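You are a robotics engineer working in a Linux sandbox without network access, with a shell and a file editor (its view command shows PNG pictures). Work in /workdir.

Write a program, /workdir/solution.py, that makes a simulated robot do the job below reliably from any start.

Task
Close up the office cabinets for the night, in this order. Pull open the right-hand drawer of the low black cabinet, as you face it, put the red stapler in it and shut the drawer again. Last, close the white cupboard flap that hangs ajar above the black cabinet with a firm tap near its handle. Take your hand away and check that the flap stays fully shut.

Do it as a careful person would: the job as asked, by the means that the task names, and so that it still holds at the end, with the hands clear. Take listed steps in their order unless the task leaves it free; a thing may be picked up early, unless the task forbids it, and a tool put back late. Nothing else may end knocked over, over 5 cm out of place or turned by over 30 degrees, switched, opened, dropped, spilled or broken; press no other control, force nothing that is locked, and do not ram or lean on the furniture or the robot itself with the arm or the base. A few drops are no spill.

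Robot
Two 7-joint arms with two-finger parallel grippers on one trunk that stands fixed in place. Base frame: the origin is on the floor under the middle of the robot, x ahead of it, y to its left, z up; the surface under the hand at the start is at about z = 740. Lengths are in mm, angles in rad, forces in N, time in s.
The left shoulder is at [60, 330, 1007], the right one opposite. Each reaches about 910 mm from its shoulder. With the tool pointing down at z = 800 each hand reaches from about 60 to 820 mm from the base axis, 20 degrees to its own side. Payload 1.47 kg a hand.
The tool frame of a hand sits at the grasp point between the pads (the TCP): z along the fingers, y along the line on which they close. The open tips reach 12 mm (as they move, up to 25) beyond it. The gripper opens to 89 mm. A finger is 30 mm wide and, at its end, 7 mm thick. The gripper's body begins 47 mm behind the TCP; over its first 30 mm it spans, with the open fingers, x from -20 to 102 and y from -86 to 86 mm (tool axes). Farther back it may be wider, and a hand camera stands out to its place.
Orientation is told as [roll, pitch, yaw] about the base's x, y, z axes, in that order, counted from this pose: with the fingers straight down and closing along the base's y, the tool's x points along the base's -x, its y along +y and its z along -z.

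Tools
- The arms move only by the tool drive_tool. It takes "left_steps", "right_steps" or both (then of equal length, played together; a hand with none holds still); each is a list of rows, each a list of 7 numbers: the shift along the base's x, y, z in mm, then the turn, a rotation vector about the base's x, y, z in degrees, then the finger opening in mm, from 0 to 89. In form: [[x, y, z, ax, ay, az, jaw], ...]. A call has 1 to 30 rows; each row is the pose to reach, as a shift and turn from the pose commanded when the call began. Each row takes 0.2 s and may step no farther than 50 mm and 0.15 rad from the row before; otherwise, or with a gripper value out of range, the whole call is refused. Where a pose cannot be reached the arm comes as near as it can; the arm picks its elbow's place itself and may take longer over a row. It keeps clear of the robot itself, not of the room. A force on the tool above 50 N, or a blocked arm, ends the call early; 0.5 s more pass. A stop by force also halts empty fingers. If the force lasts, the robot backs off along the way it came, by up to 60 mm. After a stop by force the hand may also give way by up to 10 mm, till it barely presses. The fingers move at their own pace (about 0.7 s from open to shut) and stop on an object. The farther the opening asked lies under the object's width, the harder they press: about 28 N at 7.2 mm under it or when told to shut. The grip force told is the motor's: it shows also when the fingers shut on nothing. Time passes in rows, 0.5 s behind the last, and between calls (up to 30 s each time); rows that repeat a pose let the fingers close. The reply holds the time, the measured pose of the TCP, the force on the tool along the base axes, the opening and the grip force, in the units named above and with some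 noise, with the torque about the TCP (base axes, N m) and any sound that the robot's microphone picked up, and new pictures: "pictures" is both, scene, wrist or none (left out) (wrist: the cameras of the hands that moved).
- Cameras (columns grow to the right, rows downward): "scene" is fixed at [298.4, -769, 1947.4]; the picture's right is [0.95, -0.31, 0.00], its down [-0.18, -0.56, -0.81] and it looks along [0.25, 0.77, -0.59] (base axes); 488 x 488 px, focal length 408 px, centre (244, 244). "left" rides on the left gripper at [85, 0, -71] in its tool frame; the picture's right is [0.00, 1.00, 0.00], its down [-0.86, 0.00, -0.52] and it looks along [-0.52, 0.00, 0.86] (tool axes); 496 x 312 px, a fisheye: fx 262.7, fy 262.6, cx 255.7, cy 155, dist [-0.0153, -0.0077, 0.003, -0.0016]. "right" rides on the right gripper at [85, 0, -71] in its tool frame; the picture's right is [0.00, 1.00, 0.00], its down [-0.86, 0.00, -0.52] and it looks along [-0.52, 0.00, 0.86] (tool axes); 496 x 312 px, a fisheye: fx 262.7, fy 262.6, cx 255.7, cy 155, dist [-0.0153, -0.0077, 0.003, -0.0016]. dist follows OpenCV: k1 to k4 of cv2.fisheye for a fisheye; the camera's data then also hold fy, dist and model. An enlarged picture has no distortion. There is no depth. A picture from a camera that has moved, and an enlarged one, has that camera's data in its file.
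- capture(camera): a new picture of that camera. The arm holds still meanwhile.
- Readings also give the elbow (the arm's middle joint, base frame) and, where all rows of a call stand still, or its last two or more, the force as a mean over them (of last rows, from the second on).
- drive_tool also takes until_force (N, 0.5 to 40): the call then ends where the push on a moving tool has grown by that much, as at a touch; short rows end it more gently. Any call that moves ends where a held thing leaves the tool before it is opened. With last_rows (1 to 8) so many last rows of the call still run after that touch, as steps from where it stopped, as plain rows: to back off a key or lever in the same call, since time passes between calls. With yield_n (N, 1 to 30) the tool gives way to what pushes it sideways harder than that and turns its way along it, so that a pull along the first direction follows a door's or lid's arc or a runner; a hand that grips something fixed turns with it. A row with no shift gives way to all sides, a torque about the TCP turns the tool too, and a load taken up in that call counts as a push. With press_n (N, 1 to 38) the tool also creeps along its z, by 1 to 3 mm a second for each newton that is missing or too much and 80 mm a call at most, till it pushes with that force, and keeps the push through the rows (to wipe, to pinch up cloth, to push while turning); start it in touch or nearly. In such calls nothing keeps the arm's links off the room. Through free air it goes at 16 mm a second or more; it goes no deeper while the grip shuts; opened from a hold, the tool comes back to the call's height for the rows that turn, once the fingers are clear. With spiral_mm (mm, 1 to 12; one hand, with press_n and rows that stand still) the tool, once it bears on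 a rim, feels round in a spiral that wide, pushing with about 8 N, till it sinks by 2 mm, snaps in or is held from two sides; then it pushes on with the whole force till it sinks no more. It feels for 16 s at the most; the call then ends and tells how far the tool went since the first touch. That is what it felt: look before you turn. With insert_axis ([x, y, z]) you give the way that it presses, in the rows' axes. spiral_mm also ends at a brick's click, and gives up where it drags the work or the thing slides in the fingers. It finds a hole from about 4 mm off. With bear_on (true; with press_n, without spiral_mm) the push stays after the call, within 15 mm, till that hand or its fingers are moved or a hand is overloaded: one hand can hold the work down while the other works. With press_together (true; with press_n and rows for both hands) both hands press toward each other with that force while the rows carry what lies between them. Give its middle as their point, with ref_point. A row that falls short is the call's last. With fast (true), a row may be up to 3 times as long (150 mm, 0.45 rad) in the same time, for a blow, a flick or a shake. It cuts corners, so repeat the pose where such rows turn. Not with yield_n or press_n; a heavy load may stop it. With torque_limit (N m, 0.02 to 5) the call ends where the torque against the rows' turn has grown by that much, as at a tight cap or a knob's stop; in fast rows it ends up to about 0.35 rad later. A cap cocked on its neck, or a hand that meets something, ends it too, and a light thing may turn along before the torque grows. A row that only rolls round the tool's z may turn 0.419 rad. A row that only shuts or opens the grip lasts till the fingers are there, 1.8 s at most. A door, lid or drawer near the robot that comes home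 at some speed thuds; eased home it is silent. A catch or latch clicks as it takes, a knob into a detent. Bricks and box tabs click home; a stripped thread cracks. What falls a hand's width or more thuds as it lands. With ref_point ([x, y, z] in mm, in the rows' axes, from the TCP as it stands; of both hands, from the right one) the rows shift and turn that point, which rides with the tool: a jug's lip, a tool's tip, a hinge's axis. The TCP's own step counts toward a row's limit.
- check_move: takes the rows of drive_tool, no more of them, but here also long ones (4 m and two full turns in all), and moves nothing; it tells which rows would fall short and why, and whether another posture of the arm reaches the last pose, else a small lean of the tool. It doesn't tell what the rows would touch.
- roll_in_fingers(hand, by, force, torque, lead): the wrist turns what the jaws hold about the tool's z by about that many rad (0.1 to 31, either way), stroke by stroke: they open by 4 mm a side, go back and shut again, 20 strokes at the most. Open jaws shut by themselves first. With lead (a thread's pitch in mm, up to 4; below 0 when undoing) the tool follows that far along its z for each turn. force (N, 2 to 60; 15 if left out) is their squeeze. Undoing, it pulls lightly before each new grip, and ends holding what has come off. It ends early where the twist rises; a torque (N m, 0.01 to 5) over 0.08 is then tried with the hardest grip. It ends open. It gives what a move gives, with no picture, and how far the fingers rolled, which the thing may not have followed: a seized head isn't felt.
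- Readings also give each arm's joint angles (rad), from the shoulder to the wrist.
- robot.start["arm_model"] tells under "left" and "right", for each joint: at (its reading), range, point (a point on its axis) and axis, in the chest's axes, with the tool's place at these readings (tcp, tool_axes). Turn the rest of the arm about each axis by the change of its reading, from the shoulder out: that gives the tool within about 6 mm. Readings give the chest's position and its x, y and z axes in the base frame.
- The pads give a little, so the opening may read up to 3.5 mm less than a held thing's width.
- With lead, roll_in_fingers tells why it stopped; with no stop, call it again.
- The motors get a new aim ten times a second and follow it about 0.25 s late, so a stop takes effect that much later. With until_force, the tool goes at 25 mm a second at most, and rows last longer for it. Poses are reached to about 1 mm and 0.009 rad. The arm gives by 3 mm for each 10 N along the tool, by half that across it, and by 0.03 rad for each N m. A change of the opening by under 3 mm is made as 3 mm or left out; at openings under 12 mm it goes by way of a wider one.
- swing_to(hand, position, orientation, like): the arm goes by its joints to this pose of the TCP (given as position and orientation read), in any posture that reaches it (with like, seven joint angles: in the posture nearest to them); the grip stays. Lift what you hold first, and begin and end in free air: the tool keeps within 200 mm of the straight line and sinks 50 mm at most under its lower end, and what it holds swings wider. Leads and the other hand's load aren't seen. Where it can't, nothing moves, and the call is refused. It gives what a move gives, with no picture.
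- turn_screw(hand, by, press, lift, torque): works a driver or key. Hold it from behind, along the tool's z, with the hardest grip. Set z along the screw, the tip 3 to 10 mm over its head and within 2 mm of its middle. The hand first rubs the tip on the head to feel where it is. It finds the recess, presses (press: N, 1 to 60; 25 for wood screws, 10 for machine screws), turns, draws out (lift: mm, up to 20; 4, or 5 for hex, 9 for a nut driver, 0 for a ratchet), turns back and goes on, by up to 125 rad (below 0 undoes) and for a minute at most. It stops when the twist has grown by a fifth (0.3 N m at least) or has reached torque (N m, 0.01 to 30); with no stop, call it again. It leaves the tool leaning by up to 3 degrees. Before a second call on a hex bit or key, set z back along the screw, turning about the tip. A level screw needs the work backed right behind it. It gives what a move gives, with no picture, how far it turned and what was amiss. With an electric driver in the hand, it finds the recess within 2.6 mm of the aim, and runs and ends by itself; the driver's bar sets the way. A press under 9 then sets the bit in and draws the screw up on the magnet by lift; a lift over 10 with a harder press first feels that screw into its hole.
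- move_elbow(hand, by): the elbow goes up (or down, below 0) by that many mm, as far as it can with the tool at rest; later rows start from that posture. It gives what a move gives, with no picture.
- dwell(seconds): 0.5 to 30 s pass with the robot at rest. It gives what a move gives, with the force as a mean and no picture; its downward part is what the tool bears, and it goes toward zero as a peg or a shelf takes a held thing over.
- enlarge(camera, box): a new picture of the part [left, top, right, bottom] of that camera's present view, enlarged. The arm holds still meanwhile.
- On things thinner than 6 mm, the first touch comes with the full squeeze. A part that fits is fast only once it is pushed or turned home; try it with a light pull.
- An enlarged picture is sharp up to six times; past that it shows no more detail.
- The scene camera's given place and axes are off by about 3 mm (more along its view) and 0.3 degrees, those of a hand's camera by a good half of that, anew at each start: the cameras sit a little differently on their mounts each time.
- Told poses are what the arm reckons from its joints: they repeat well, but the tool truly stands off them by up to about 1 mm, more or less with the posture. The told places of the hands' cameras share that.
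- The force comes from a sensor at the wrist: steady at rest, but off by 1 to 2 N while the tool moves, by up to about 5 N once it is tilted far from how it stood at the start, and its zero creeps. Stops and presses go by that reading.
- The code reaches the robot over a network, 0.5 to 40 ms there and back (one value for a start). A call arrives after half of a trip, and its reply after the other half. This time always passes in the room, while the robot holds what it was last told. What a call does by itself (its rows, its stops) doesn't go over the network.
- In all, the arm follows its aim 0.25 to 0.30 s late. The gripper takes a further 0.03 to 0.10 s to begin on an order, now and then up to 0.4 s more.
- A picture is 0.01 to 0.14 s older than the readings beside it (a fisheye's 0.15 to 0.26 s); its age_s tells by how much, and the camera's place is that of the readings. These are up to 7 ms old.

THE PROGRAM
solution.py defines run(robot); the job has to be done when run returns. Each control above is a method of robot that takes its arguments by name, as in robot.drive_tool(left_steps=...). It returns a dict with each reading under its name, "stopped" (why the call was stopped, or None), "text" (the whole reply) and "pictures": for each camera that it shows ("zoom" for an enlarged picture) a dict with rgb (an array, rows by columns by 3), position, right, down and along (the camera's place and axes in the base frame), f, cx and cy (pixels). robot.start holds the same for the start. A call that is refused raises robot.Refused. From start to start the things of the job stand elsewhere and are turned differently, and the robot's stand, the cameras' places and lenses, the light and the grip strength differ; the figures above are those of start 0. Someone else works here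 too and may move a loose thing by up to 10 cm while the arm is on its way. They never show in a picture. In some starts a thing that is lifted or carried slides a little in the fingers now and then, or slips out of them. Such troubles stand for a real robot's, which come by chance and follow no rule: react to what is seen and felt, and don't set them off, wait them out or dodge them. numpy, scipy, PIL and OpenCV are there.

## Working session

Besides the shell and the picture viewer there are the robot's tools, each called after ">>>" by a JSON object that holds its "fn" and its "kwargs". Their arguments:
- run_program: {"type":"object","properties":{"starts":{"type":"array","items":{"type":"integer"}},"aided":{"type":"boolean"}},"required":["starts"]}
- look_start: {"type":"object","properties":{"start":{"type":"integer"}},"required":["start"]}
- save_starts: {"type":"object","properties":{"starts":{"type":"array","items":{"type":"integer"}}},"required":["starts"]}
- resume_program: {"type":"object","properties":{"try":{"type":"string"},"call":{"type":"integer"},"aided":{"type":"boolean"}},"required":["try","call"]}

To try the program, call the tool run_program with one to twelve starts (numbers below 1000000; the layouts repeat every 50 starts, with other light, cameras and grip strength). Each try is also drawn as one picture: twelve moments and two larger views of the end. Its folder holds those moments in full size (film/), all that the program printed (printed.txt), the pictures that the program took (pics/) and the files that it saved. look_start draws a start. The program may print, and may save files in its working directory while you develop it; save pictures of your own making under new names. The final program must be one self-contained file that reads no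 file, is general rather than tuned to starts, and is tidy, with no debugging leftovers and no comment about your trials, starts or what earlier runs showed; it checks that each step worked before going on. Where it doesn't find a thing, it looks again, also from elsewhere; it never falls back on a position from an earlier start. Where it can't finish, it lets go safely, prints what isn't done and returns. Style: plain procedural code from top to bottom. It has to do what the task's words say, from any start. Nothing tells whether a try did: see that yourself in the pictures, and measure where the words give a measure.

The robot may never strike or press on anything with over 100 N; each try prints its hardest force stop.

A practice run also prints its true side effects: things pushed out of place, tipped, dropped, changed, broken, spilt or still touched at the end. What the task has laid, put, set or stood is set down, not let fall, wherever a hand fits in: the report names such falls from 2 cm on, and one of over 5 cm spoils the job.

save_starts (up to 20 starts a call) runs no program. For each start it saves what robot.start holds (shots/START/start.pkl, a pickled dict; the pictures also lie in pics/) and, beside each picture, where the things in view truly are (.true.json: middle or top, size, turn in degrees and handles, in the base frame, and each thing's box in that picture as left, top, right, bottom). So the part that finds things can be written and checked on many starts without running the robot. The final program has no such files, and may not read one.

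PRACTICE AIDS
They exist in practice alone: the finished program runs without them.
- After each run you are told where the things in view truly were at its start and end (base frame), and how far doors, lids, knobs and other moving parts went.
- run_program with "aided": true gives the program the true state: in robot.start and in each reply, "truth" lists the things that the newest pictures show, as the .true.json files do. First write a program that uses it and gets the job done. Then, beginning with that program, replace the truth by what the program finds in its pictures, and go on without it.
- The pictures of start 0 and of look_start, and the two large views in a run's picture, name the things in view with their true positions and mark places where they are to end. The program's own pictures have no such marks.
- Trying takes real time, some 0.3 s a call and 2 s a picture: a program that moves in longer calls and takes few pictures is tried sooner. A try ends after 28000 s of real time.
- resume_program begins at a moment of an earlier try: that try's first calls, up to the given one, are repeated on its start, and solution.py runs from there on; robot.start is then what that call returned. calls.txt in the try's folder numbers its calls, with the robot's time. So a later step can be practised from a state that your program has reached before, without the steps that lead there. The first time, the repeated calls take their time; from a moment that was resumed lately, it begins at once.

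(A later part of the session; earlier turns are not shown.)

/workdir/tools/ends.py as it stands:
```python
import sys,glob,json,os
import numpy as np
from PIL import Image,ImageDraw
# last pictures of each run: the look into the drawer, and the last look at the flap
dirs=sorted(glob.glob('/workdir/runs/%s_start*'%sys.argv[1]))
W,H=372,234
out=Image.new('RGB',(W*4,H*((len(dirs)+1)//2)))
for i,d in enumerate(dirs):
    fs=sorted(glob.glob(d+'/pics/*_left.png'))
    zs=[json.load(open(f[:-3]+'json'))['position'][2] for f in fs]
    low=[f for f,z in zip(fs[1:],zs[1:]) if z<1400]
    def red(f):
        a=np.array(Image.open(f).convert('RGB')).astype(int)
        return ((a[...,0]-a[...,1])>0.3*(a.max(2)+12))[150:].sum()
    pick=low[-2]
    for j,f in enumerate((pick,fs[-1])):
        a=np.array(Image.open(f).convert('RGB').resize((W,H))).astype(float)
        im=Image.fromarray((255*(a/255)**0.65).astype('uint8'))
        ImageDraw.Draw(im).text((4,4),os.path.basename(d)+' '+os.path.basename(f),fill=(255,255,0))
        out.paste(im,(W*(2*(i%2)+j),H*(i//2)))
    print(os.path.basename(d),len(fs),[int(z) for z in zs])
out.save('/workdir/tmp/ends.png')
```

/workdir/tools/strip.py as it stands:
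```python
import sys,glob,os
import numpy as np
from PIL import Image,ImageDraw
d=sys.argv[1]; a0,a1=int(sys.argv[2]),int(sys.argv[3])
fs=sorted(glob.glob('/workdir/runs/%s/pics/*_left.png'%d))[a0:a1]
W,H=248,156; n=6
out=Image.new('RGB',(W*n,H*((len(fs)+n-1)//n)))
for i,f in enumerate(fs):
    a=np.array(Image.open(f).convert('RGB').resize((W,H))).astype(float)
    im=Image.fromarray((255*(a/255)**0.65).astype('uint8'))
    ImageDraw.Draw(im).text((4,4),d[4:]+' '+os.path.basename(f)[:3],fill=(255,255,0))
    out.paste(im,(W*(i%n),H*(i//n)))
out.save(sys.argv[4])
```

View /workdir/tmp/s.png

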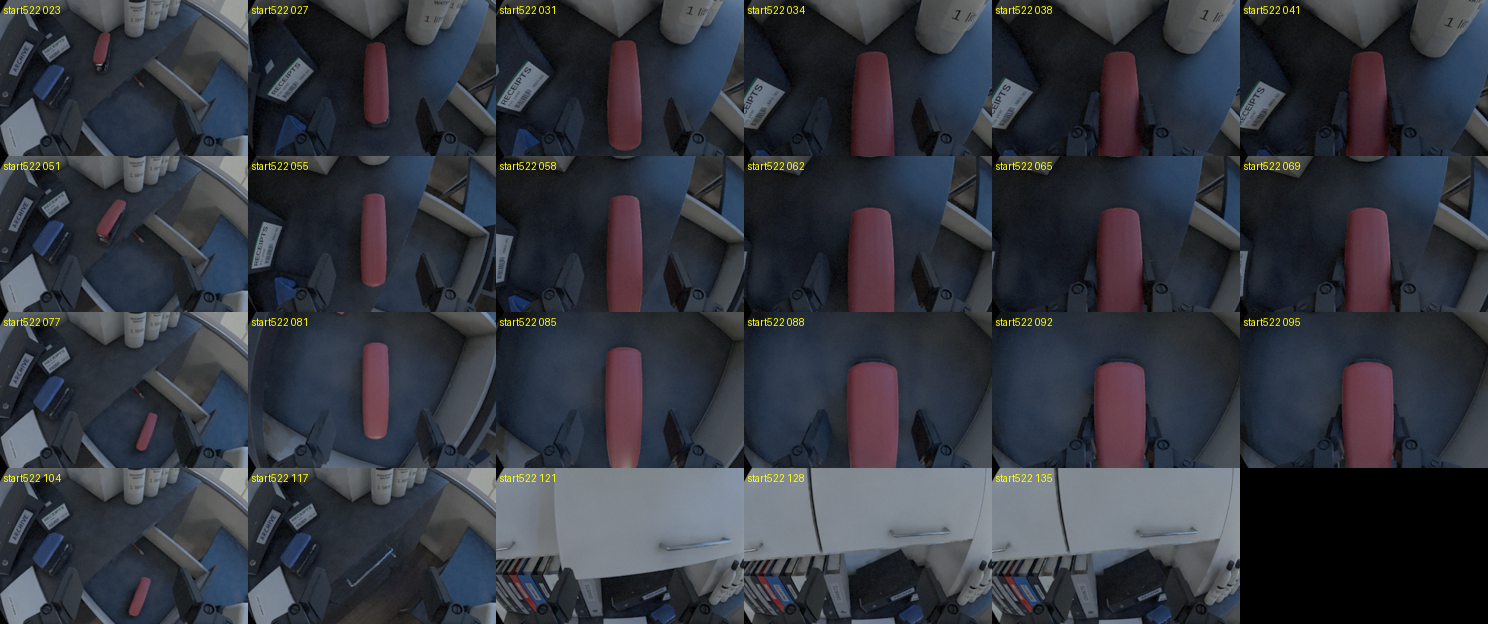

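>>> {"fn": "run_program", "kwargs": {"starts": [531,532,533,534,535,536,537,538,539,540,541,542], "aided": false}}

```text
start 531: the program ran to its end; ended at 131 s after 69 calls; force stops 0; side effects: none; picture: runs/076_start531/film.png
truly, at the start (base frame, mm): right base drawer middle [438.0, 684.0, 841.0], slid to 0.0 (shut 0.0, open 374.0); stapler middle [457.0, 623.0, 971.0], turned 82.0 degrees; right cupboard flap middle [234.0, 638.0, 1580.0], turned to 20.0 degrees (shut 0.0, open 85.0); hole punch lever middle [274.0, 630.0, 1013.0], turned to -0.0 degrees (shut 0.0, open 16.0); stapler arm middle [457.0, 624.0, 996.0], turned to -0.0 degrees (shut 0.0, open 9.0); hole punch middle [270.0, 640.0, 974.0], turned 20.0 degrees; sealed deionised water bottle middle [630.0, 630.0, 1110.0], turned -30.0 degrees
truly, at the end (base frame, mm): right base drawer middle [438.0, 683.0, 841.0], slid to 0.2 (shut 0.0, open 374.0); right cupboard flap middle [234.0, 709.0, 1571.0], turned to 0.0 degrees (shut 0.0, open 85.0)
truly, parts that move: right base drawer slides from 0 (shut) to 374 (open) mm: 0 at the start, 0 to 299.1 on the way, 0.2 at the end; right cupboard flap turns from 0 (shut) to 85 (open) degrees: 20 at the start, 0 to 20 on the way, 0 at the end; hole punch lever turns from 0 (shut) to 16 (open) degrees: -0 at the start, -0 to -0 on the way, -0 at the end; stapler arm turns from 0 (shut) to 9 (open) degrees: -0 at the start, -0 to 1.3 on the way, -0 at the end; middle base drawer slides from 0 (shut) to 374 (open) mm: 0 at the start, 0 to 0 on the way, 0 at the end; right base door turns from 0 (shut) to 100 (open) degrees: 0 at the start, 0 to 0 on the way, 0 at the end
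Done: the stapler is in the shut drawer, and the flap stays shut.

start 532: the program ran to its end; ended at 152 s after 86 calls; force stops 0; side effects: none; picture: runs/076_start532/film.png
truly, at the start (base frame, mm): right base drawer middle [899.0, 138.0, 841.0], slid to 0.0 (shut 0.0, open 374.0); stapler middle [894.0, 60.0, 971.0], turned 134.0 degrees; right cupboard flap middle [722.0, 250.0, 1580.0], turned to 20.0 degrees (shut 0.0, open 85.0); price list middle [580.0, 339.0, 959.0], turned 39.0 degrees; service log middle [318.0, 601.0, 961.0], turned 45.0 degrees; colour meter middle [477.0, -432.0, 855.0], turned -105.0 degrees
truly, at the end (base frame, mm): right base drawer middle [899.0, 138.0, 841.0], slid to -0.0 (shut 0.0, open 374.0); right cupboard flap middle [773.0, 300.0, 1571.0], turned to 0.0 degrees (shut 0.0, open 85.0)
truly, parts that move: right base drawer slides from 0 (shut) to 374 (open) mm: 0 at the start, 0 to 295.8 on the way, -0 at the end; right cupboard flap turns from 0 (shut) to 85 (open) degrees: 20 at the start, 0 to 20 on the way, 0 at the end; hole punch lever turns from 0 (shut) to 16 (open) degrees: -0 at the start, -0 to -0 on the way, -0 at the end; stapler arm turns from 0 (shut) to 9 (open) degrees: -0 at the start, -0 to -0 on the way, -0 at the end; middle base drawer slides from 0 (shut) to 374 (open) mm: 0 at the start, 0 to 0 on the way, 0 at the end; right base door turns from 0 (shut) to 100 (open) degrees: 0 at the start, 0 to 0 on the way, 0 at the end
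Done: the stapler is in the shut drawer, and the flap stays shut.

start 533: the program ran to its end; ended at 168 s after 108 calls; force stops 1, the hardest at 50 N; side effects: none; picture: runs/076_start533/film.png
truly, at the start (base frame, mm): right base drawer middle [438.0, 734.0, 841.0], slid to 0.0 (shut 0.0, open 374.0); stapler middle [474.0, 644.0, 971.0], turned 75.0 degrees; right cupboard flap middle [234.0, 688.0, 1580.0], turned to 20.0 degrees (shut 0.0, open 85.0); hole punch lever middle [274.0, 680.0, 1013.0], turned to -0.0 degrees (shut 0.0, open 16.0); stapler arm middle [474.0, 645.0, 996.0], turned to -0.0 degrees (shut 0.0, open 9.0)
truly, at the end (base frame, mm): right base drawer middle [438.0, 734.0, 841.0], slid to -0.0 (shut 0.0, open 374.0); right cupboard flap middle [234.0, 759.0, 1571.0], turned to 0.0 degrees (shut 0.0, open 85.0)
truly, parts that move: right base drawer slides from 0 (shut) to 374 (open) mm: 0 at the start, 0 to 298.3 on the way, -0 at the end; right cupboard flap turns from 0 (shut) to 85 (open) degrees: 20 at the start, -0 to 20 on the way, 0 at the end; hole punch lever turns from 0 (shut) to 16 (open) degrees: -0 at the start, -0 to -0 on the way, -0 at the end; stapler arm turns from 0 (shut) to 9 (open) degrees: -0 at the start, -0 to -0 on the way, -0 at the end; middle base drawer slides from 0 (shut) to 374 (open) mm: 0 at the start, 0 to 0 on the way, 0 at the end; right base door turns from 0 (shut) to 100 (open) degrees: 0 at the start, 0 to 0 on the way, 0 at the end
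The stapler slipped out of the fingers.
Done: the stapler is in the shut drawer, and the flap stays shut.

start 534: the program ran to its end; ended at 167 s after 91 calls; force stops 0; side effects: none; picture: runs/076_start534/film.png
truly, at the start (base frame, mm): right base drawer middle [864.0, 174.0, 841.0], slid to 0.0 (shut 0.0, open 374.0); stapler middle [926.0, 144.0, 971.0], turned -120.0 degrees; right cupboard flap middle [687.0, 285.0, 1580.0], turned to 20.0 degrees (shut 0.0, open 85.0); price list middle [544.0, 375.0, 959.0], turned 39.0 degrees; colour meter middle [442.0, -397.0, 855.0], turned -105.0 degrees; service log middle [283.0, 636.0, 961.0], turned 45.0 degrees; hole punch lever middle [710.0, 252.0, 1013.0], turned to -0.0 degrees (shut 0.0, open 16.0)
truly, at the end (base frame, mm): right base drawer middle [864.0, 174.0, 841.0], slid to 0.0 (shut 0.0, open 374.0); right cupboard flap middle [737.0, 336.0, 1571.0], turned to 0.1 degrees (shut 0.0, open 85.0); mains cable spool middle [417.0, -785.0, 925.0], turned -135.0 degrees
truly, parts that move: right base drawer slides from 0 (shut) to 374 (open) mm: 0 at the start, 0 to 295.9 on the way, 0 at the end; right cupboard flap turns from 0 (shut) to 85 (open) degrees: 20 at the start, 0.1 to 20 on the way, 0.1 at the end; hole punch lever turns from 0 (shut) to 16 (open) degrees: -0 at the start, -0 to -0 on the way, -0 at the end; stapler arm turns from 0 (shut) to 9 (open) degrees: -0 at the start, -0 to 1.5 on the way, -0 at the end; middle base drawer slides from 0 (shut) to 374 (open) mm: 0 at the start, 0 to 0 on the way, 0 at the end; right base door turns from 0 (shut) to 100 (open) degrees: 0 at the start, 0 to 0 on the way, 0 at the end
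The stapler slipped out of the fingers.
Done: the stapler is in the shut drawer, and the flap stays shut.

start 535: the program ran to its end; ended at 131 s after 72 calls; force stops 0; side effects: none; picture: runs/076_start535/film.png
truly, at the start (base frame, mm): right base drawer middle [828.0, 138.0, 841.0], slid to 0.0 (shut 0.0, open 374.0); stapler middle [739.0, 32.0, 971.0], turned -23.0 degrees; right cupboard flap middle [652.0, 250.0, 1580.0], turned to 20.0 degrees (shut 0.0, open 85.0); price list middle [509.0, 339.0, 959.0], turned 39.0 degrees; service log middle [247.0, 601.0, 961.0], turned 45.0 degrees; colour meter middle [407.0, -432.0, 855.0], turned -105.0 degrees; grants binder middle [594.0, 608.0, 1112.0], turned -45.0 degrees; leases binder middle [547.0, 655.0, 1112.0], turned -45.0 degrees; hole punch lever middle [674.0, 217.0, 1013.0], turned to -0.0 degrees (shut 0.0, open 16.0); travel binder middle [501.0, 701.0, 1112.0], turned -45.0 degrees; middle base drawer middle [516.0, 451.0, 841.0], slid to 0.0 (shut 0.0, open 374.0)
truly, at the end (base frame, mm): right base drawer middle [828.0, 138.0, 841.0], slid to 0.0 (shut 0.0, open 374.0); right cupboard flap middle [702.0, 300.0, 1571.0], turned to 0.0 degrees (shut 0.0, open 85.0); colour meter middle [407.0, -432.0, 855.0], turned -105.0 degrees; mains cable spool middle [382.0, -820.0, 925.0], turned -135.0 degrees
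truly, parts that move: right base drawer slides from 0 (shut) to 374 (open) mm: 0 at the start, 0 to 296.1 on the way, 0 at the end; right cupboard flap turns from 0 (shut) to 85 (open) degrees: 20 at the start, 0 to 20 on the way, 0 at the end; hole punch lever turns from 0 (shut) to 16 (open) degrees: -0 at the start, -0 to -0 on the way, -0 at the end; middle base drawer slides from 0 (shut) to 374 (open) mm: 0 at the start, 0 to 0 on the way, 0 at the end; stapler arm turns from 0 (shut) to 9 (open) degrees: -0 at the start, -0 to 2.7 on the way, -0 at the end; right base door turns from 0 (shut) to 100 (open) degrees: 0 at the start, 0 to 0 on the way, 0 at the end
Done: the stapler is in the shut drawer, and the flap stays shut.

start 536: the program ran to its end; ended at 134 s after 75 calls; force stops 0; side effects: none; picture: runs/076_start536/film.png
truly, at the start (base frame, mm): right base drawer middle [438.0, 734.0, 841.0], slid to 0.0 (shut 0.0, open 374.0); stapler middle [467.0, 713.0, 971.0], turned 32.0 degrees; right cupboard flap middle [234.0, 688.0, 1580.0], turned to 20.0 degrees (shut 0.0, open 85.0); hole punch lever middle [274.0, 680.0, 1013.0], turned to -0.0 degrees (shut 0.0, open 16.0)
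truly, at the end (base frame, mm): right base drawer middle [438.0, 734.0, 841.0], slid to 0.0 (shut 0.0, open 374.0); right cupboard flap middle [234.0, 759.0, 1571.0], turned to -0.0 degrees (shut 0.0, open 85.0)
truly, parts that move: right base drawer slides from 0 (shut) to 374 (open) mm: 0 at the start, 0 to 298.5 on the way, 0 at the end; right cupboard flap turns from 0 (shut) to 85 (open) degrees: 20 at the start, -0 to 20 on the way, -0 at the end; hole punch lever turns from 0 (shut) to 16 (open) degrees: -0 at the start, -0 to -0 on the way, -0 at the end; stapler arm turns from 0 (shut) to 9 (open) degrees: -0 at the start, -0 to 0.2 on the way, -0 at the end; middle base drawer slides from 0 (shut) to 374 (open) mm: 0 at the start, 0 to 0 on the way, 0 at the end; right base door turns from 0 (shut) to 100 (open) degrees: 0 at the start, 0 to 0 on the way, 0 at the end
Done: the stapler is in the shut drawer, and the flap stays shut.

start 537: the program ran to its end; ended at 155 s after 85 calls; force stops 0; side effects: none; picture: runs/076_start537/film.png
truly, at the start (base frame, mm): right base drawer middle [899.0, 138.0, 841.0], slid to 0.0 (shut 0.0, open 374.0); stapler middle [858.0, 26.0, 971.0], turned -125.0 degrees; right cupboard flap middle [722.0, 250.0, 1580.0], turned to 20.0 degrees (shut 0.0, open 85.0); price list middle [580.0, 339.0, 959.0], turned 39.0 degrees; service log middle [318.0, 601.0, 961.0], turned 45.0 degrees; colour meter middle [477.0, -432.0, 855.0], turned -105.0 degrees
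truly, at the end (base frame, mm): right base drawer middle [899.0, 138.0, 841.0], slid to -0.0 (shut 0.0, open 374.0); right cupboard flap middle [773.0, 300.0, 1571.0], turned to 0.0 degrees (shut 0.0, open 85.0)
truly, parts that move: right base drawer slides from 0 (shut) to 374 (open) mm: 0 at the start, 0 to 296.2 on the way, -0 at the end; right cupboard flap turns from 0 (shut) to 85 (open) degrees: 20 at the start, 0 to 20 on the way, 0 at the end; stapler arm turns from 0 (shut) to 9 (open) degrees: -0 at the start, -0 to 0.8 on the way, -0 at the end; hole punch lever turns from 0 (shut) to 16 (open) degrees: -0 at the start, -0 to -0 on the way, -0 at the end; right base door turns from 0 (shut) to 100 (open) degrees: 0 at the start, 0 to 0 on the way, 0 at the end; middle base drawer slides from 0 (shut) to 374 (open) mm: 0 at the start, 0 to 0 on the way, 0 at the end
Done: the stapler is in the shut drawer, and the flap stays shut.

start 538: the program ran to its end; ended at 99 s after 59 calls; force stops 0; side effects: none; picture: runs/076_start538/film.png
truly, at the start (base frame, mm): right base drawer middle [864.0, 174.0, 841.0], slid to 0.0 (shut 0.0, open 374.0); stapler middle [892.0, 104.0, 971.0], turned 50.0 degrees; right cupboard flap middle [687.0, 285.0, 1580.0], turned to 20.0 degrees (shut 0.0, open 85.0); price list middle [544.0, 375.0, 959.0], turned 39.0 degrees; colour meter middle [442.0, -397.0, 855.0], turned -105.0 degrees; service log middle [283.0, 636.0, 961.0], turned 45.0 degrees; hole punch lever middle [710.0, 252.0, 1013.0], turned to -0.0 degrees (shut 0.0, open 16.0)
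truly, at the end (base frame, mm): right base drawer middle [653.0, -37.0, 841.0], slid to 297.5 (shut 0.0, open 374.0); stapler middle [908.0, 189.0, 971.0], turned 55.0 degrees; inside of the right base drawer top [699.0, 9.0, 812.0], turned -45.0 degrees; right cupboard flap middle [687.0, 285.0, 1580.0], turned to 20.0 degrees (shut 0.0, open 85.0); hole punch lever middle [710.0, 252.0, 1013.0], turned to -0.0 degrees (shut 0.0, open 16.0); hole punch middle [714.0, 262.0, 974.0], turned -25.0 degrees; sealed deionised water bottle middle [962.0, 0.0, 1110.0], turned -75.0 degrees; stapler arm middle [909.0, 190.0, 996.0], turned to -0.0 degrees (shut 0.0, open 9.0); price list middle [544.0, 375.0, 959.0], turned 39.0 degrees; mains cable spool middle [417.0, -785.0, 925.0], turned -135.0 degrees; sealed deionised water bottle middle [1011.0, -66.0, 1110.0], turned -65.0 degrees
truly, parts that move: right base drawer slides from 0 (shut) to 374 (open) mm: 0 at the start, 0 to 297.5 on the way, 297.5 at the end; right cupboard flap turns from 0 (shut) to 85 (open) degrees: 20 at the start, 20 to 20 on the way, 20 at the end; hole punch lever turns from 0 (shut) to 16 (open) degrees: -0 at the start, -0 to -0 on the way, -0 at the end; stapler arm turns from 0 (shut) to 9 (open) degrees: -0 at the start, -0 to -0 on the way, -0 at the end; middle base drawer slides from 0 (shut) to 374 (open) mm: 0 at the start, 0 to 0 on the way, 0 at the end; right base door turns from 0 (shut) to 100 (open) degrees: 0 at the start, 0 to 0 on the way, 0 at the end
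Stopped: no grip within reach brought the stapler into the drawer. Not done: put the stapler in the drawer, shut the drawer, tap the flap shut.

start 539: the program ran to its end; ended at 176 s after 110 calls; force stops 1, the hardest at 50 N; side effects: none; picture: runs/076_start539/film.png
truly, at the start (base frame, mm): right base drawer middle [899.0, 138.0, 841.0], slid to 0.0 (shut 0.0, open 374.0); stapler middle [915.0, 81.0, 971.0], turned 151.0 degrees; right cupboard flap middle [722.0, 250.0, 1580.0], turned to 20.0 degrees (shut 0.0, open 85.0); price list middle [580.0, 339.0, 959.0], turned 39.0 degrees; service log middle [318.0, 601.0, 961.0], turned 45.0 degrees; colour meter middle [477.0, -432.0, 855.0], turned -105.0 degrees
truly, at the end (base frame, mm): right base drawer middle [899.0, 138.0, 841.0], slid to 0.0 (shut 0.0, open 374.0); right cupboard flap middle [773.0, 300.0, 1571.0], turned to 0.0 degrees (shut 0.0, open 85.0)
truly, parts that move: right base drawer slides from 0 (shut) to 374 (open) mm: 0 at the start, 0 to 295.1 on the way, 0 at the end; right cupboard flap turns from 0 (shut) to 85 (open) degrees: 20 at the start, -0 to 20 on the way, 0 at the end; hole punch lever turns from 0 (shut) to 16 (open) degrees: -0 at the start, -0 to -0 on the way, -0 at the end; stapler arm turns from 0 (shut) to 9 (open) degrees: -0 at the start, -0 to 0.9 on the way, -0 at the end; middle base drawer slides from 0 (shut) to 374 (open) mm: 0 at the start, 0 to 0 on the way, 0 at the end; right base door turns from 0 (shut) to 100 (open) degrees: 0 at the start, 0 to 0 on the way, 0 at the end
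Done: the stapler is in the shut drawer, and the flap stays shut.

start 540: the program ran to its end; ended at 122 s after 62 calls; force stops 0; side effects: none; picture: runs/076_start540/film.png
truly, at the start (base frame, mm): right base drawer middle [864.0, 174.0, 841.0], slid to 0.0 (shut 0.0, open 374.0); stapler middle [826.0, 117.0, 971.0], turned -16.0 degrees; right cupboard flap middle [687.0, 285.0, 1580.0], turned to 20.0 degrees (shut 0.0, open 85.0); price list middle [544.0, 375.0, 959.0], turned 39.0 degrees; colour meter middle [442.0, -397.0, 855.0], turned -105.0 degrees; service log middle [283.0, 636.0, 961.0], turned 45.0 degrees; hole punch lever middle [710.0, 252.0, 1013.0], turned to -0.0 degrees (shut 0.0, open 16.0)
truly, at the end (base frame, mm): right base drawer middle [864.0, 174.0, 841.0], slid to 0.0 (shut 0.0, open 374.0); right cupboard flap middle [737.0, 336.0, 1571.0], turned to 0.0 degrees (shut 0.0, open 85.0); mains cable spool middle [417.0, -785.0, 925.0], turned -135.0 degrees
truly, parts that move: right base drawer slides from 0 (shut) to 374 (open) mm: 0 at the start, 0 to 298.2 on the way, 0 at the end; right cupboard flap turns from 0 (shut) to 85 (open) degrees: 20 at the start, 0 to 20 on the way, 0 at the end; hole punch lever turns from 0 (shut) to 16 (open) degrees: -0 at the start, -0 to -0 on the way, -0 at the end; stapler arm turns from 0 (shut) to 9 (open) degrees: -0 at the start, -0 to -0 on the way, -0 at the end; middle base drawer slides from 0 (shut) to 374 (open) mm: 0 at the start, 0 to 0 on the way, 0 at the end; right base door turns from 0 (shut) to 100 (open) degrees: 0 at the start, 0 to 0 on the way, 0 at the end
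Done: the stapler is in the shut drawer, and the flap stays shut.

start 541: the program ran to its end; ended at 326 s after 274 calls; force stops 0; side effects: none; picture: runs/076_start541/film.png
truly, at the start (base frame, mm): right base drawer middle [438.0, 684.0, 841.0], slid to 0.0 (shut 0.0, open 374.0); stapler middle [467.0, 529.0, 971.0], turned 19.0 degrees; right cupboard flap middle [234.0, 638.0, 1580.0], turned to 20.0 degrees (shut 0.0, open 85.0); stapler arm middle [468.0, 529.0, 996.0], turned to -0.0 degrees (shut 0.0, open 9.0); hole punch lever middle [274.0, 630.0, 1013.0], turned to -0.0 degrees (shut 0.0, open 16.0); hole punch middle [270.0, 640.0, 974.0], turned 20.0 degrees; sealed deionised water bottle middle [630.0, 630.0, 1110.0], turned -30.0 degrees
truly, at the end (base frame, mm): right base drawer middle [438.0, 684.0, 841.0], slid to -0.0 (shut 0.0, open 374.0); right cupboard flap middle [234.0, 709.0, 1571.0], turned to 0.0 degrees (shut 0.0, open 85.0)
truly, parts that move: right base drawer slides from 0 (shut) to 374 (open) mm: 0 at the start, 0 to 298.7 on the way, -0 at the end; right cupboard flap turns from 0 (shut) to 85 (open) degrees: 20 at the start, 0 to 20 on the way, 0 at the end; stapler arm turns from 0 (shut) to 9 (open) degrees: -0 at the start, -0 to -0 on the way, -0 at the end; hole punch lever turns from 0 (shut) to 16 (open) degrees: -0 at the start, -0 to -0 on the way, -0 at the end; middle base drawer slides from 0 (shut) to 374 (open) mm: 0 at the start, 0 to 0 on the way, 0 at the end; right base door turns from 0 (shut) to 100 (open) degrees: 0 at the start, 0 to 0 on the way, 0 at the end
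Done: the stapler is in the shut drawer, and the flap stays shut.

start 542: the program ran to its end; ended at 121 s after 62 calls; force stops 0; side effects: none; picture: runs/076_start542/film.png
truly, at the start (base frame, mm): right base drawer middle [864.0, 174.0, 841.0], slid to 0.0 (shut 0.0, open 374.0); stapler middle [825.0, 62.0, 971.0], turned -157.0 degrees; right cupboard flap middle [687.0, 285.0, 1580.0], turned to 20.0 degrees (shut 0.0, open 85.0); price list middle [544.0, 375.0, 959.0], turned 39.0 degrees; colour meter middle [442.0, -397.0, 855.0], turned -105.0 degrees; service log middle [283.0, 636.0, 961.0], turned 45.0 degrees; hole punch lever middle [710.0, 252.0, 1013.0], turned to -0.0 degrees (shut 0.0, open 16.0)
truly, at the end (base frame, mm): right base drawer middle [864.0, 174.0, 841.0], slid to -0.0 (shut 0.0, open 374.0); right cupboard flap middle [737.0, 336.0, 1571.0], turned to 0.0 degrees (shut 0.0, open 85.0); mains cable spool middle [417.0, -785.0, 925.0], turned -135.0 degrees
truly, parts that move: right base drawer slides from 0 (shut) to 374 (open) mm: 0 at the start, 0 to 296.6 on the way, -0 at the end; right cupboard flap turns from 0 (shut) to 85 (open) degrees: 20 at the start, 0 to 20 on the way, 0 at the end; hole punch lever turns from 0 (shut) to 16 (open) degrees: -0 at the start, -0 to -0 on the way, -0 at the end; stapler arm turns from 0 (shut) to 9 (open) degrees: -0 at the start, -0 to -0 on the way, -0 at the end; middle base drawer slides from 0 (shut) to 374 (open) mm: 0 at the start, 0 to 0 on the way, 0 at the end; right base door turns from 0 (shut) to 100 (open) degrees: 0 at the start, 0 to 0 on the way, 0 at the end
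Done: the stapler is in the shut drawer, and the flap stays shut.
```

```bash
cd /workdir && python3 tools/ends.py 076; python3 tools/strip.py 076_start538 0 30 tmp/s538.png; python3 tools/strip.py 076_start541 3 75 tmp/s541.png; cat tools/fake.py; cat mk.sh; ls src tools
```

```text
076_start531 14 [1299, 1298, 1298, 1298, 1177, 1121, 1078, 1080, 1090, 1298, 1299, 1574, 1574, 1575]
076_start532 19 [1300, 1298, 1298, 1298, 1176, 1131, 1104, 1105, 1116, 1297, 1184, 1128, 1089, 1090, 1100, 1298, 1298, 1575, 1575]
076_start533 25 [1299, 1298, 1299, 1299, 1176, 1121, 1078, 1078, 1090, 1298, 1177, 1121, 1078, 1079, 1090, 1298, 1034, 977, 935, 935, 947, 1298, 1298, 1574, 1574]
076_start534 20 [1299, 1298, 1298, 1299, 1144, 1102, 1077, 1082, 1089, 1298, 1180, 1128, 1092, 1092, 1104, 1299, 1298, 1574, 1574, 1574]
076_start535 16 [1299, 1298, 1298, 1298, 1183, 1129, 1181, 1187, 1136, 1099, 1100, 1112, 1299, 1298, 1574, 1574]
076_start536 17 [1299, 1298, 1298, 1298, 1186, 1135, 1187, 1299, 1177, 1120, 1078, 1078, 1089, 1298, 1298, 1574, 1574]
076_start537 19 [1299, 1298, 1297, 1298, 1162, 1117, 1090, 1088, 1102, 1298, 1177, 1126, 1093, 1093, 1105, 1298, 1299, 1572, 1574]
076_start538 15 [1299, 1298, 1299, 1298, 1156, 1108, 1155, 1298, 1258, 1150, 1148, 1297, 1258, 1154, 1153]
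076_start539 25 [1299, 1298, 1298, 1298, 1160, 1118, 1093, 1093, 1107, 1298, 1180, 1135, 1108, 1108, 1121, 1298, 1183, 1129, 1088, 1090, 1101, 1298, 1298, 1574, 1574]
076_start540 13 [1299, 1299, 1298, 1299, 1187, 1136, 1099, 1099, 1112, 1299, 1299, 1574, 1574]
076_start541 82 [1298, 1298, 1299, 1298, 1162, 1105, 1060, 1162, 1163, 1105, 1060, 1163, 1162, 1105, 1060, 1163, 1162, 1105, 1060, 1162, 1162, 1105, 1060, 1162, 1162, 1105, 1059, 1163, 1163, 1105, 1060, 1162, 1162, 1106, 1060, 1163, 1163, 1104, 1060, 1162, 1162, 1105, 1060, 1162, 1162, 1105, 1061, 1162, 1163, 1104, 1060, 1162, 1298, 1163, 1105, 1061, 1162, 1163, 1105, 1060, 1163, 1162, 1105, 1060, 1162, 1162, 1105, 1060, 1163, 1163, 1104, 1060, 1163, 1162, 1105, 1061, 1061, 1072, 1298, 1299, 1574, 1574]
076_start542 13 [1299, 1298, 1298, 1297, 1177, 1126, 1094, 1094, 1106, 1297, 1298, 1574, 1574]
# kinematic stand-in for the robot, to test the planning offline
import sys,pickle,time,os,numpy as np
from multiprocessing import Pool
for f in('a_head','b_move','c0_cam','c1_cab','c2_fit','d_steps'): exec(open('/workdir/src/%s.py'%f).read())
np.set_printoptions(precision=2,suppress=True,linewidth=170)
STANDS={'A':((718,28),-45),'B':((754,-7),-45),'C':((683,-7),-45),'D':((438,528),0),'E':((438,478),0)}
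st=pickle.load(open('/workdir/shots/0/start.pkl','rb'))
def heading_of(pose): return np.degrees(np.arctan2(pose[1, 0], pose[0, 0]))
def setq(job,side,q):
    a=job.arms[side]; T=joint_moves(a.axes,a.points,q)[-1]@a.tool
    job.now={**job.now,side+'_joint angles':q,side+'_position':T[:3,3],side+'_orientation':Rotation.from_matrix(T[:3,:3]@TOOL_AT_ZERO).as_euler('xyz'),'stopped':None}
def play(job,side,steps,jaw,**o):
    q=joints_now(job,side); W=job.W
    global JOINT_MARGIN,LEAST_ELBOW_BEND
    keep=JOINT_MARGIN,LEAST_ELBOW_BEND; JOINT_MARGIN,LEAST_ELBOW_BEND=0,0.5
    stopped=None
    try:
      for s in steps_through(told_pose(job,side),steps,25 if 'until_force' not in o else 4):
        if side=='left':
            h=np.linalg.inv(job.cabinet)@s
            if W.held is not None and 'until_force' in o:
                P=h@W.held; z=carry(P,(0,0,25))[2]-(25 if P[2,2]>.5 else 19)
                if z<(DRAWER_FLOOR_Z if P[1,3]<15 else COUNTER_Z): stopped='touch'; break
            if W.bar and h[1,3]>0: stopped='touch'; break
        q=next_posture(job.arms[side],q,s)
        if q is None: raise Trouble('FAKE: fell short')
        setq(job,side,q)
    finally: JOINT_MARGIN,LEAST_ELBOW_BEND=keep
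    if side=='left':
        h=hand(job); w=jaw
        if o.get('fast'): W.flap=0
        if W.held is not None: W.stapler=h@W.held
        if W.bar: W.out=max(0,-h[1,3]-8)
        if jaw>0:
            if W.held is not None: W.stapler=frame((*W.stapler[:2,3],0),heading_of(W.stapler))@frame((0,0,DRAWER_FLOOR_Z if W.stapler[1,3]<15 else COUNTER_Z))@frame((0,0,resting(W.roll)[2,3]))@shifted(resting(W.roll),-resting(W.roll)[:3,3])
            W.held=None; W.bar=False
        elif abs(h[2,3]-HANDLE_Z)<10 and abs(h[1,3]+W.out)<20 and W.held is None: W.bar=True; w=11
        elif W.held is not None or np.linalg.norm(h[:3,3]-carry(W.stapler,(0,0,40)))<85:
            if W.held is None: W.grips.append((side,h,W.stapler))
            W.held=np.linalg.inv(h)@W.stapler; w=36
        job.now[side+'_grip_width']=w; W.qs.append(q)
    return stopped
def go(job,p):
    for _ in pictures_from(job,p): return
    raise Trouble('no way to view')
def look(job): return None
def red_extent(p): return np.zeros(4)
def stapler_seen(job,p): job.stapler=job.W.stapler; return True
def find_stapler(job): go_to_overview(job); job.stapler=job.W.stapler
def stapler_stayed(job,p,tolerance=0): job.stapler=job.W.stapler; return True
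def measure_drawer(job): go(job,shifted(OVERVIEW,(0,-job.drawer_out*0.7,0))); job.drawer_out=job.W.out
def measure_flap(job): go(job,FLAP_VIEW); job.flap_angle=job.W.flap
def mk(stand,sp):
    (x,y),a=stand; roll=sp[3] if len(sp)>3 else 0
    job=SimpleNamespace(now=dict(st),side='left',arms={h:upright_arm(st,h) for h in('left','right')},cabinet=frame((x,y,0),a),drawer_out=0,flap_angle=20,punch=frame((-168,162,955),20),stapler=frame((sp[0],sp[1],955),sp[2])@resting(roll),jaw=89.,posture=None,failed_holds=[],slipped=False,robot=SimpleNamespace())
    job.robot.dwell=lambda seconds: job.now
    job.robot.Refused=KeyError
    def swing_to(hand,position,orientation,like): setq(job,'left',np.array(like)); return job.now
    job.robot.swing_to=swing_to
    job.W=SimpleNamespace(held=None,bar=False,out=0,flap=20,stapler=job.stapler,grips=[],qs=[],roll=roll)
    return job
def describe(job):
    return ['l%.0f p%.0f x%.0f h%.0f s%.0f'%(np.degrees(np.arcsin(abs(h[2,1]))),np.degrees(np.arcsin(-h[2,2])),(np.linalg.inv(P)@h)[0,3],h[2,3]-955,np.degrees(np.arcsin(abs(h[:3,1]@P[:3,0])))) for s,h,P in job.W.grips]
def one(arg):
    name,stand,sp=arg; job=mk(stand,sp); t=time.time()
    try:
        park_right_arm(job); go_to_overview(job); open_drawer(job); put_stapler_away(job); shut_drawer(job); tap_flap_shut(job); r='ok'
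    except Trouble as e: r=str(e)
    return name,tuple(np.round(sp).astype(int).tolist()),r,round(time.time()-t),describe(job)
def only_stapler(arg):
    name,stand,sp=arg; job=mk(stand,sp); t=time.time()
    try:
        park_right_arm(job); go_to_overview(job); job.drawer_out=job.W.out=296; put_stapler_away(job); r='ok'
    except Trouble as e: r=str(e)
    return name,tuple(np.round(sp).astype(int).tolist()),r,round(time.time()-t),describe(job)
def known():
    import json,glob
    out=[]
    for k in range(30):
        T=[t for f in glob.glob('/workdir/shots/%d/**/*scene*.true.json'%k,recursive=True) for t in json.load(open(f))['things']]
        dr=[t for t in T if t['name']=='right base drawer'][0]; s=[t for t in T if t['name']=='stapler'][0]
        n=np.array(dr['axis']); o=np.array(dr['handles'][0]); a=np.degrees(np.arctan2(n[0],-n[1]))
        p=np.linalg.inv(frame((o[0],o[1],0),a))@frame(s['centre'],s['yaw'])
        out.append((k,((o[0],o[1]),a),(p[0,3],p[1,3],heading_of(p))))
    return out
def letter(stand): return min(STANDS,key=lambda k:np.hypot(*np.subtract(STANDS[k][0],stand[0])))
def free(sp,margin=8):
    job=mk(STANDS['A'],sp); R=room_boxes(job)
    B=packed([R[k] for k in('punch','wall','archive','papers')]+[(frame((192,153,955)),(-25,25,-25,25,0,300))])
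    pts=carry(job.stapler,[(x,y,10) for x in np.linspace(-75,75,11) for y in(-19,19)])
    return gap(B,pts,np.zeros(len(pts)))>margin and pts[:,1].min()>15 and np.hypot(*(pts[:,:2]-(192,153)).T).min()>35+margin
def moved(n,seed=0):
    rng=np.random.default_rng(seed); K=known(); out=[]
    while len(out)<n:
        k,stand,sp=K[len(out)%30]; r=rng.uniform(45,100); a=rng.uniform(0,2*np.pi); q=(sp[0]+r*np.cos(a),sp[1]+r*np.sin(a),sp[2]+rng.uniform(-30,30))
        if free(q): out.append(('%d%s'%(k,letter(stand)),stand,q))
    return out
def fallen(n,seed=0):
    rng=np.random.default_rng(seed); K=known(); out=[]
    while len(out)<n:
        k,stand,sp=K[len(out)%30]; f=rng.uniform(0,1); q=(sp[0]*(.6+.4*f)+rng.normal(0,12),45+(sp[1]-45)*f+rng.normal(0,12),sp[2]+rng.uniform(-15,15),rng.choice([90,-90]))
        if free(q,0): out.append(('%d%s'%(k,letter(stand)),stand,q))
    return out
if __name__=='__main__':
    mode=sys.argv[1]; n=int(sys.argv[2]) if len(sys.argv)>2 else 30
    f,L={'known':lambda:(one,known()),'moved':lambda:(only_stapler,moved(n)),'fallen':lambda:(only_stapler,fallen(n))}[mode]()
    with Pool() as P: R=P.map(f,L,1)
    for r in R:
        if r[2]!='ok' or len(r[4])>2 or (mode!='fallen' and int(r[4][-1].split()[3][1:])>43) or len(sys.argv)>3: print(r)
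    print(mode,sum(r[2]=='ok' for r in R),'of',len(R),'max time',max(r[3] for r in R),'grips',np.bincount([len(r[4]) for r in R]))
#!/bin/bash
cd /workdir
cat src/a_head.py src/b_move.py src/c0_cam.py src/c1_cab.py src/c2_fit.py src/d_steps.py > solution.py
case $1 in spy) cat tools/spy.py >> solution.py;; esac
src:
a_head.py
b_move.py
c0_cam.py
c1_cab.py
c2_fit.py
c_aided.py
d_steps.py

tools:
base.py
dev.py
dump.py
ends.py
eval_ends.py
eval_flap.py
eval_seen.py
eval_stay.py
exp_head.py
fake.py
fake_fail.py
mont.py
off.py
rep.py
resume.py
rough.py
rough_all.py
see.py
spy.py
strip.py
sum.sh
summ.py
summ2.py
trace.py
why.py
```

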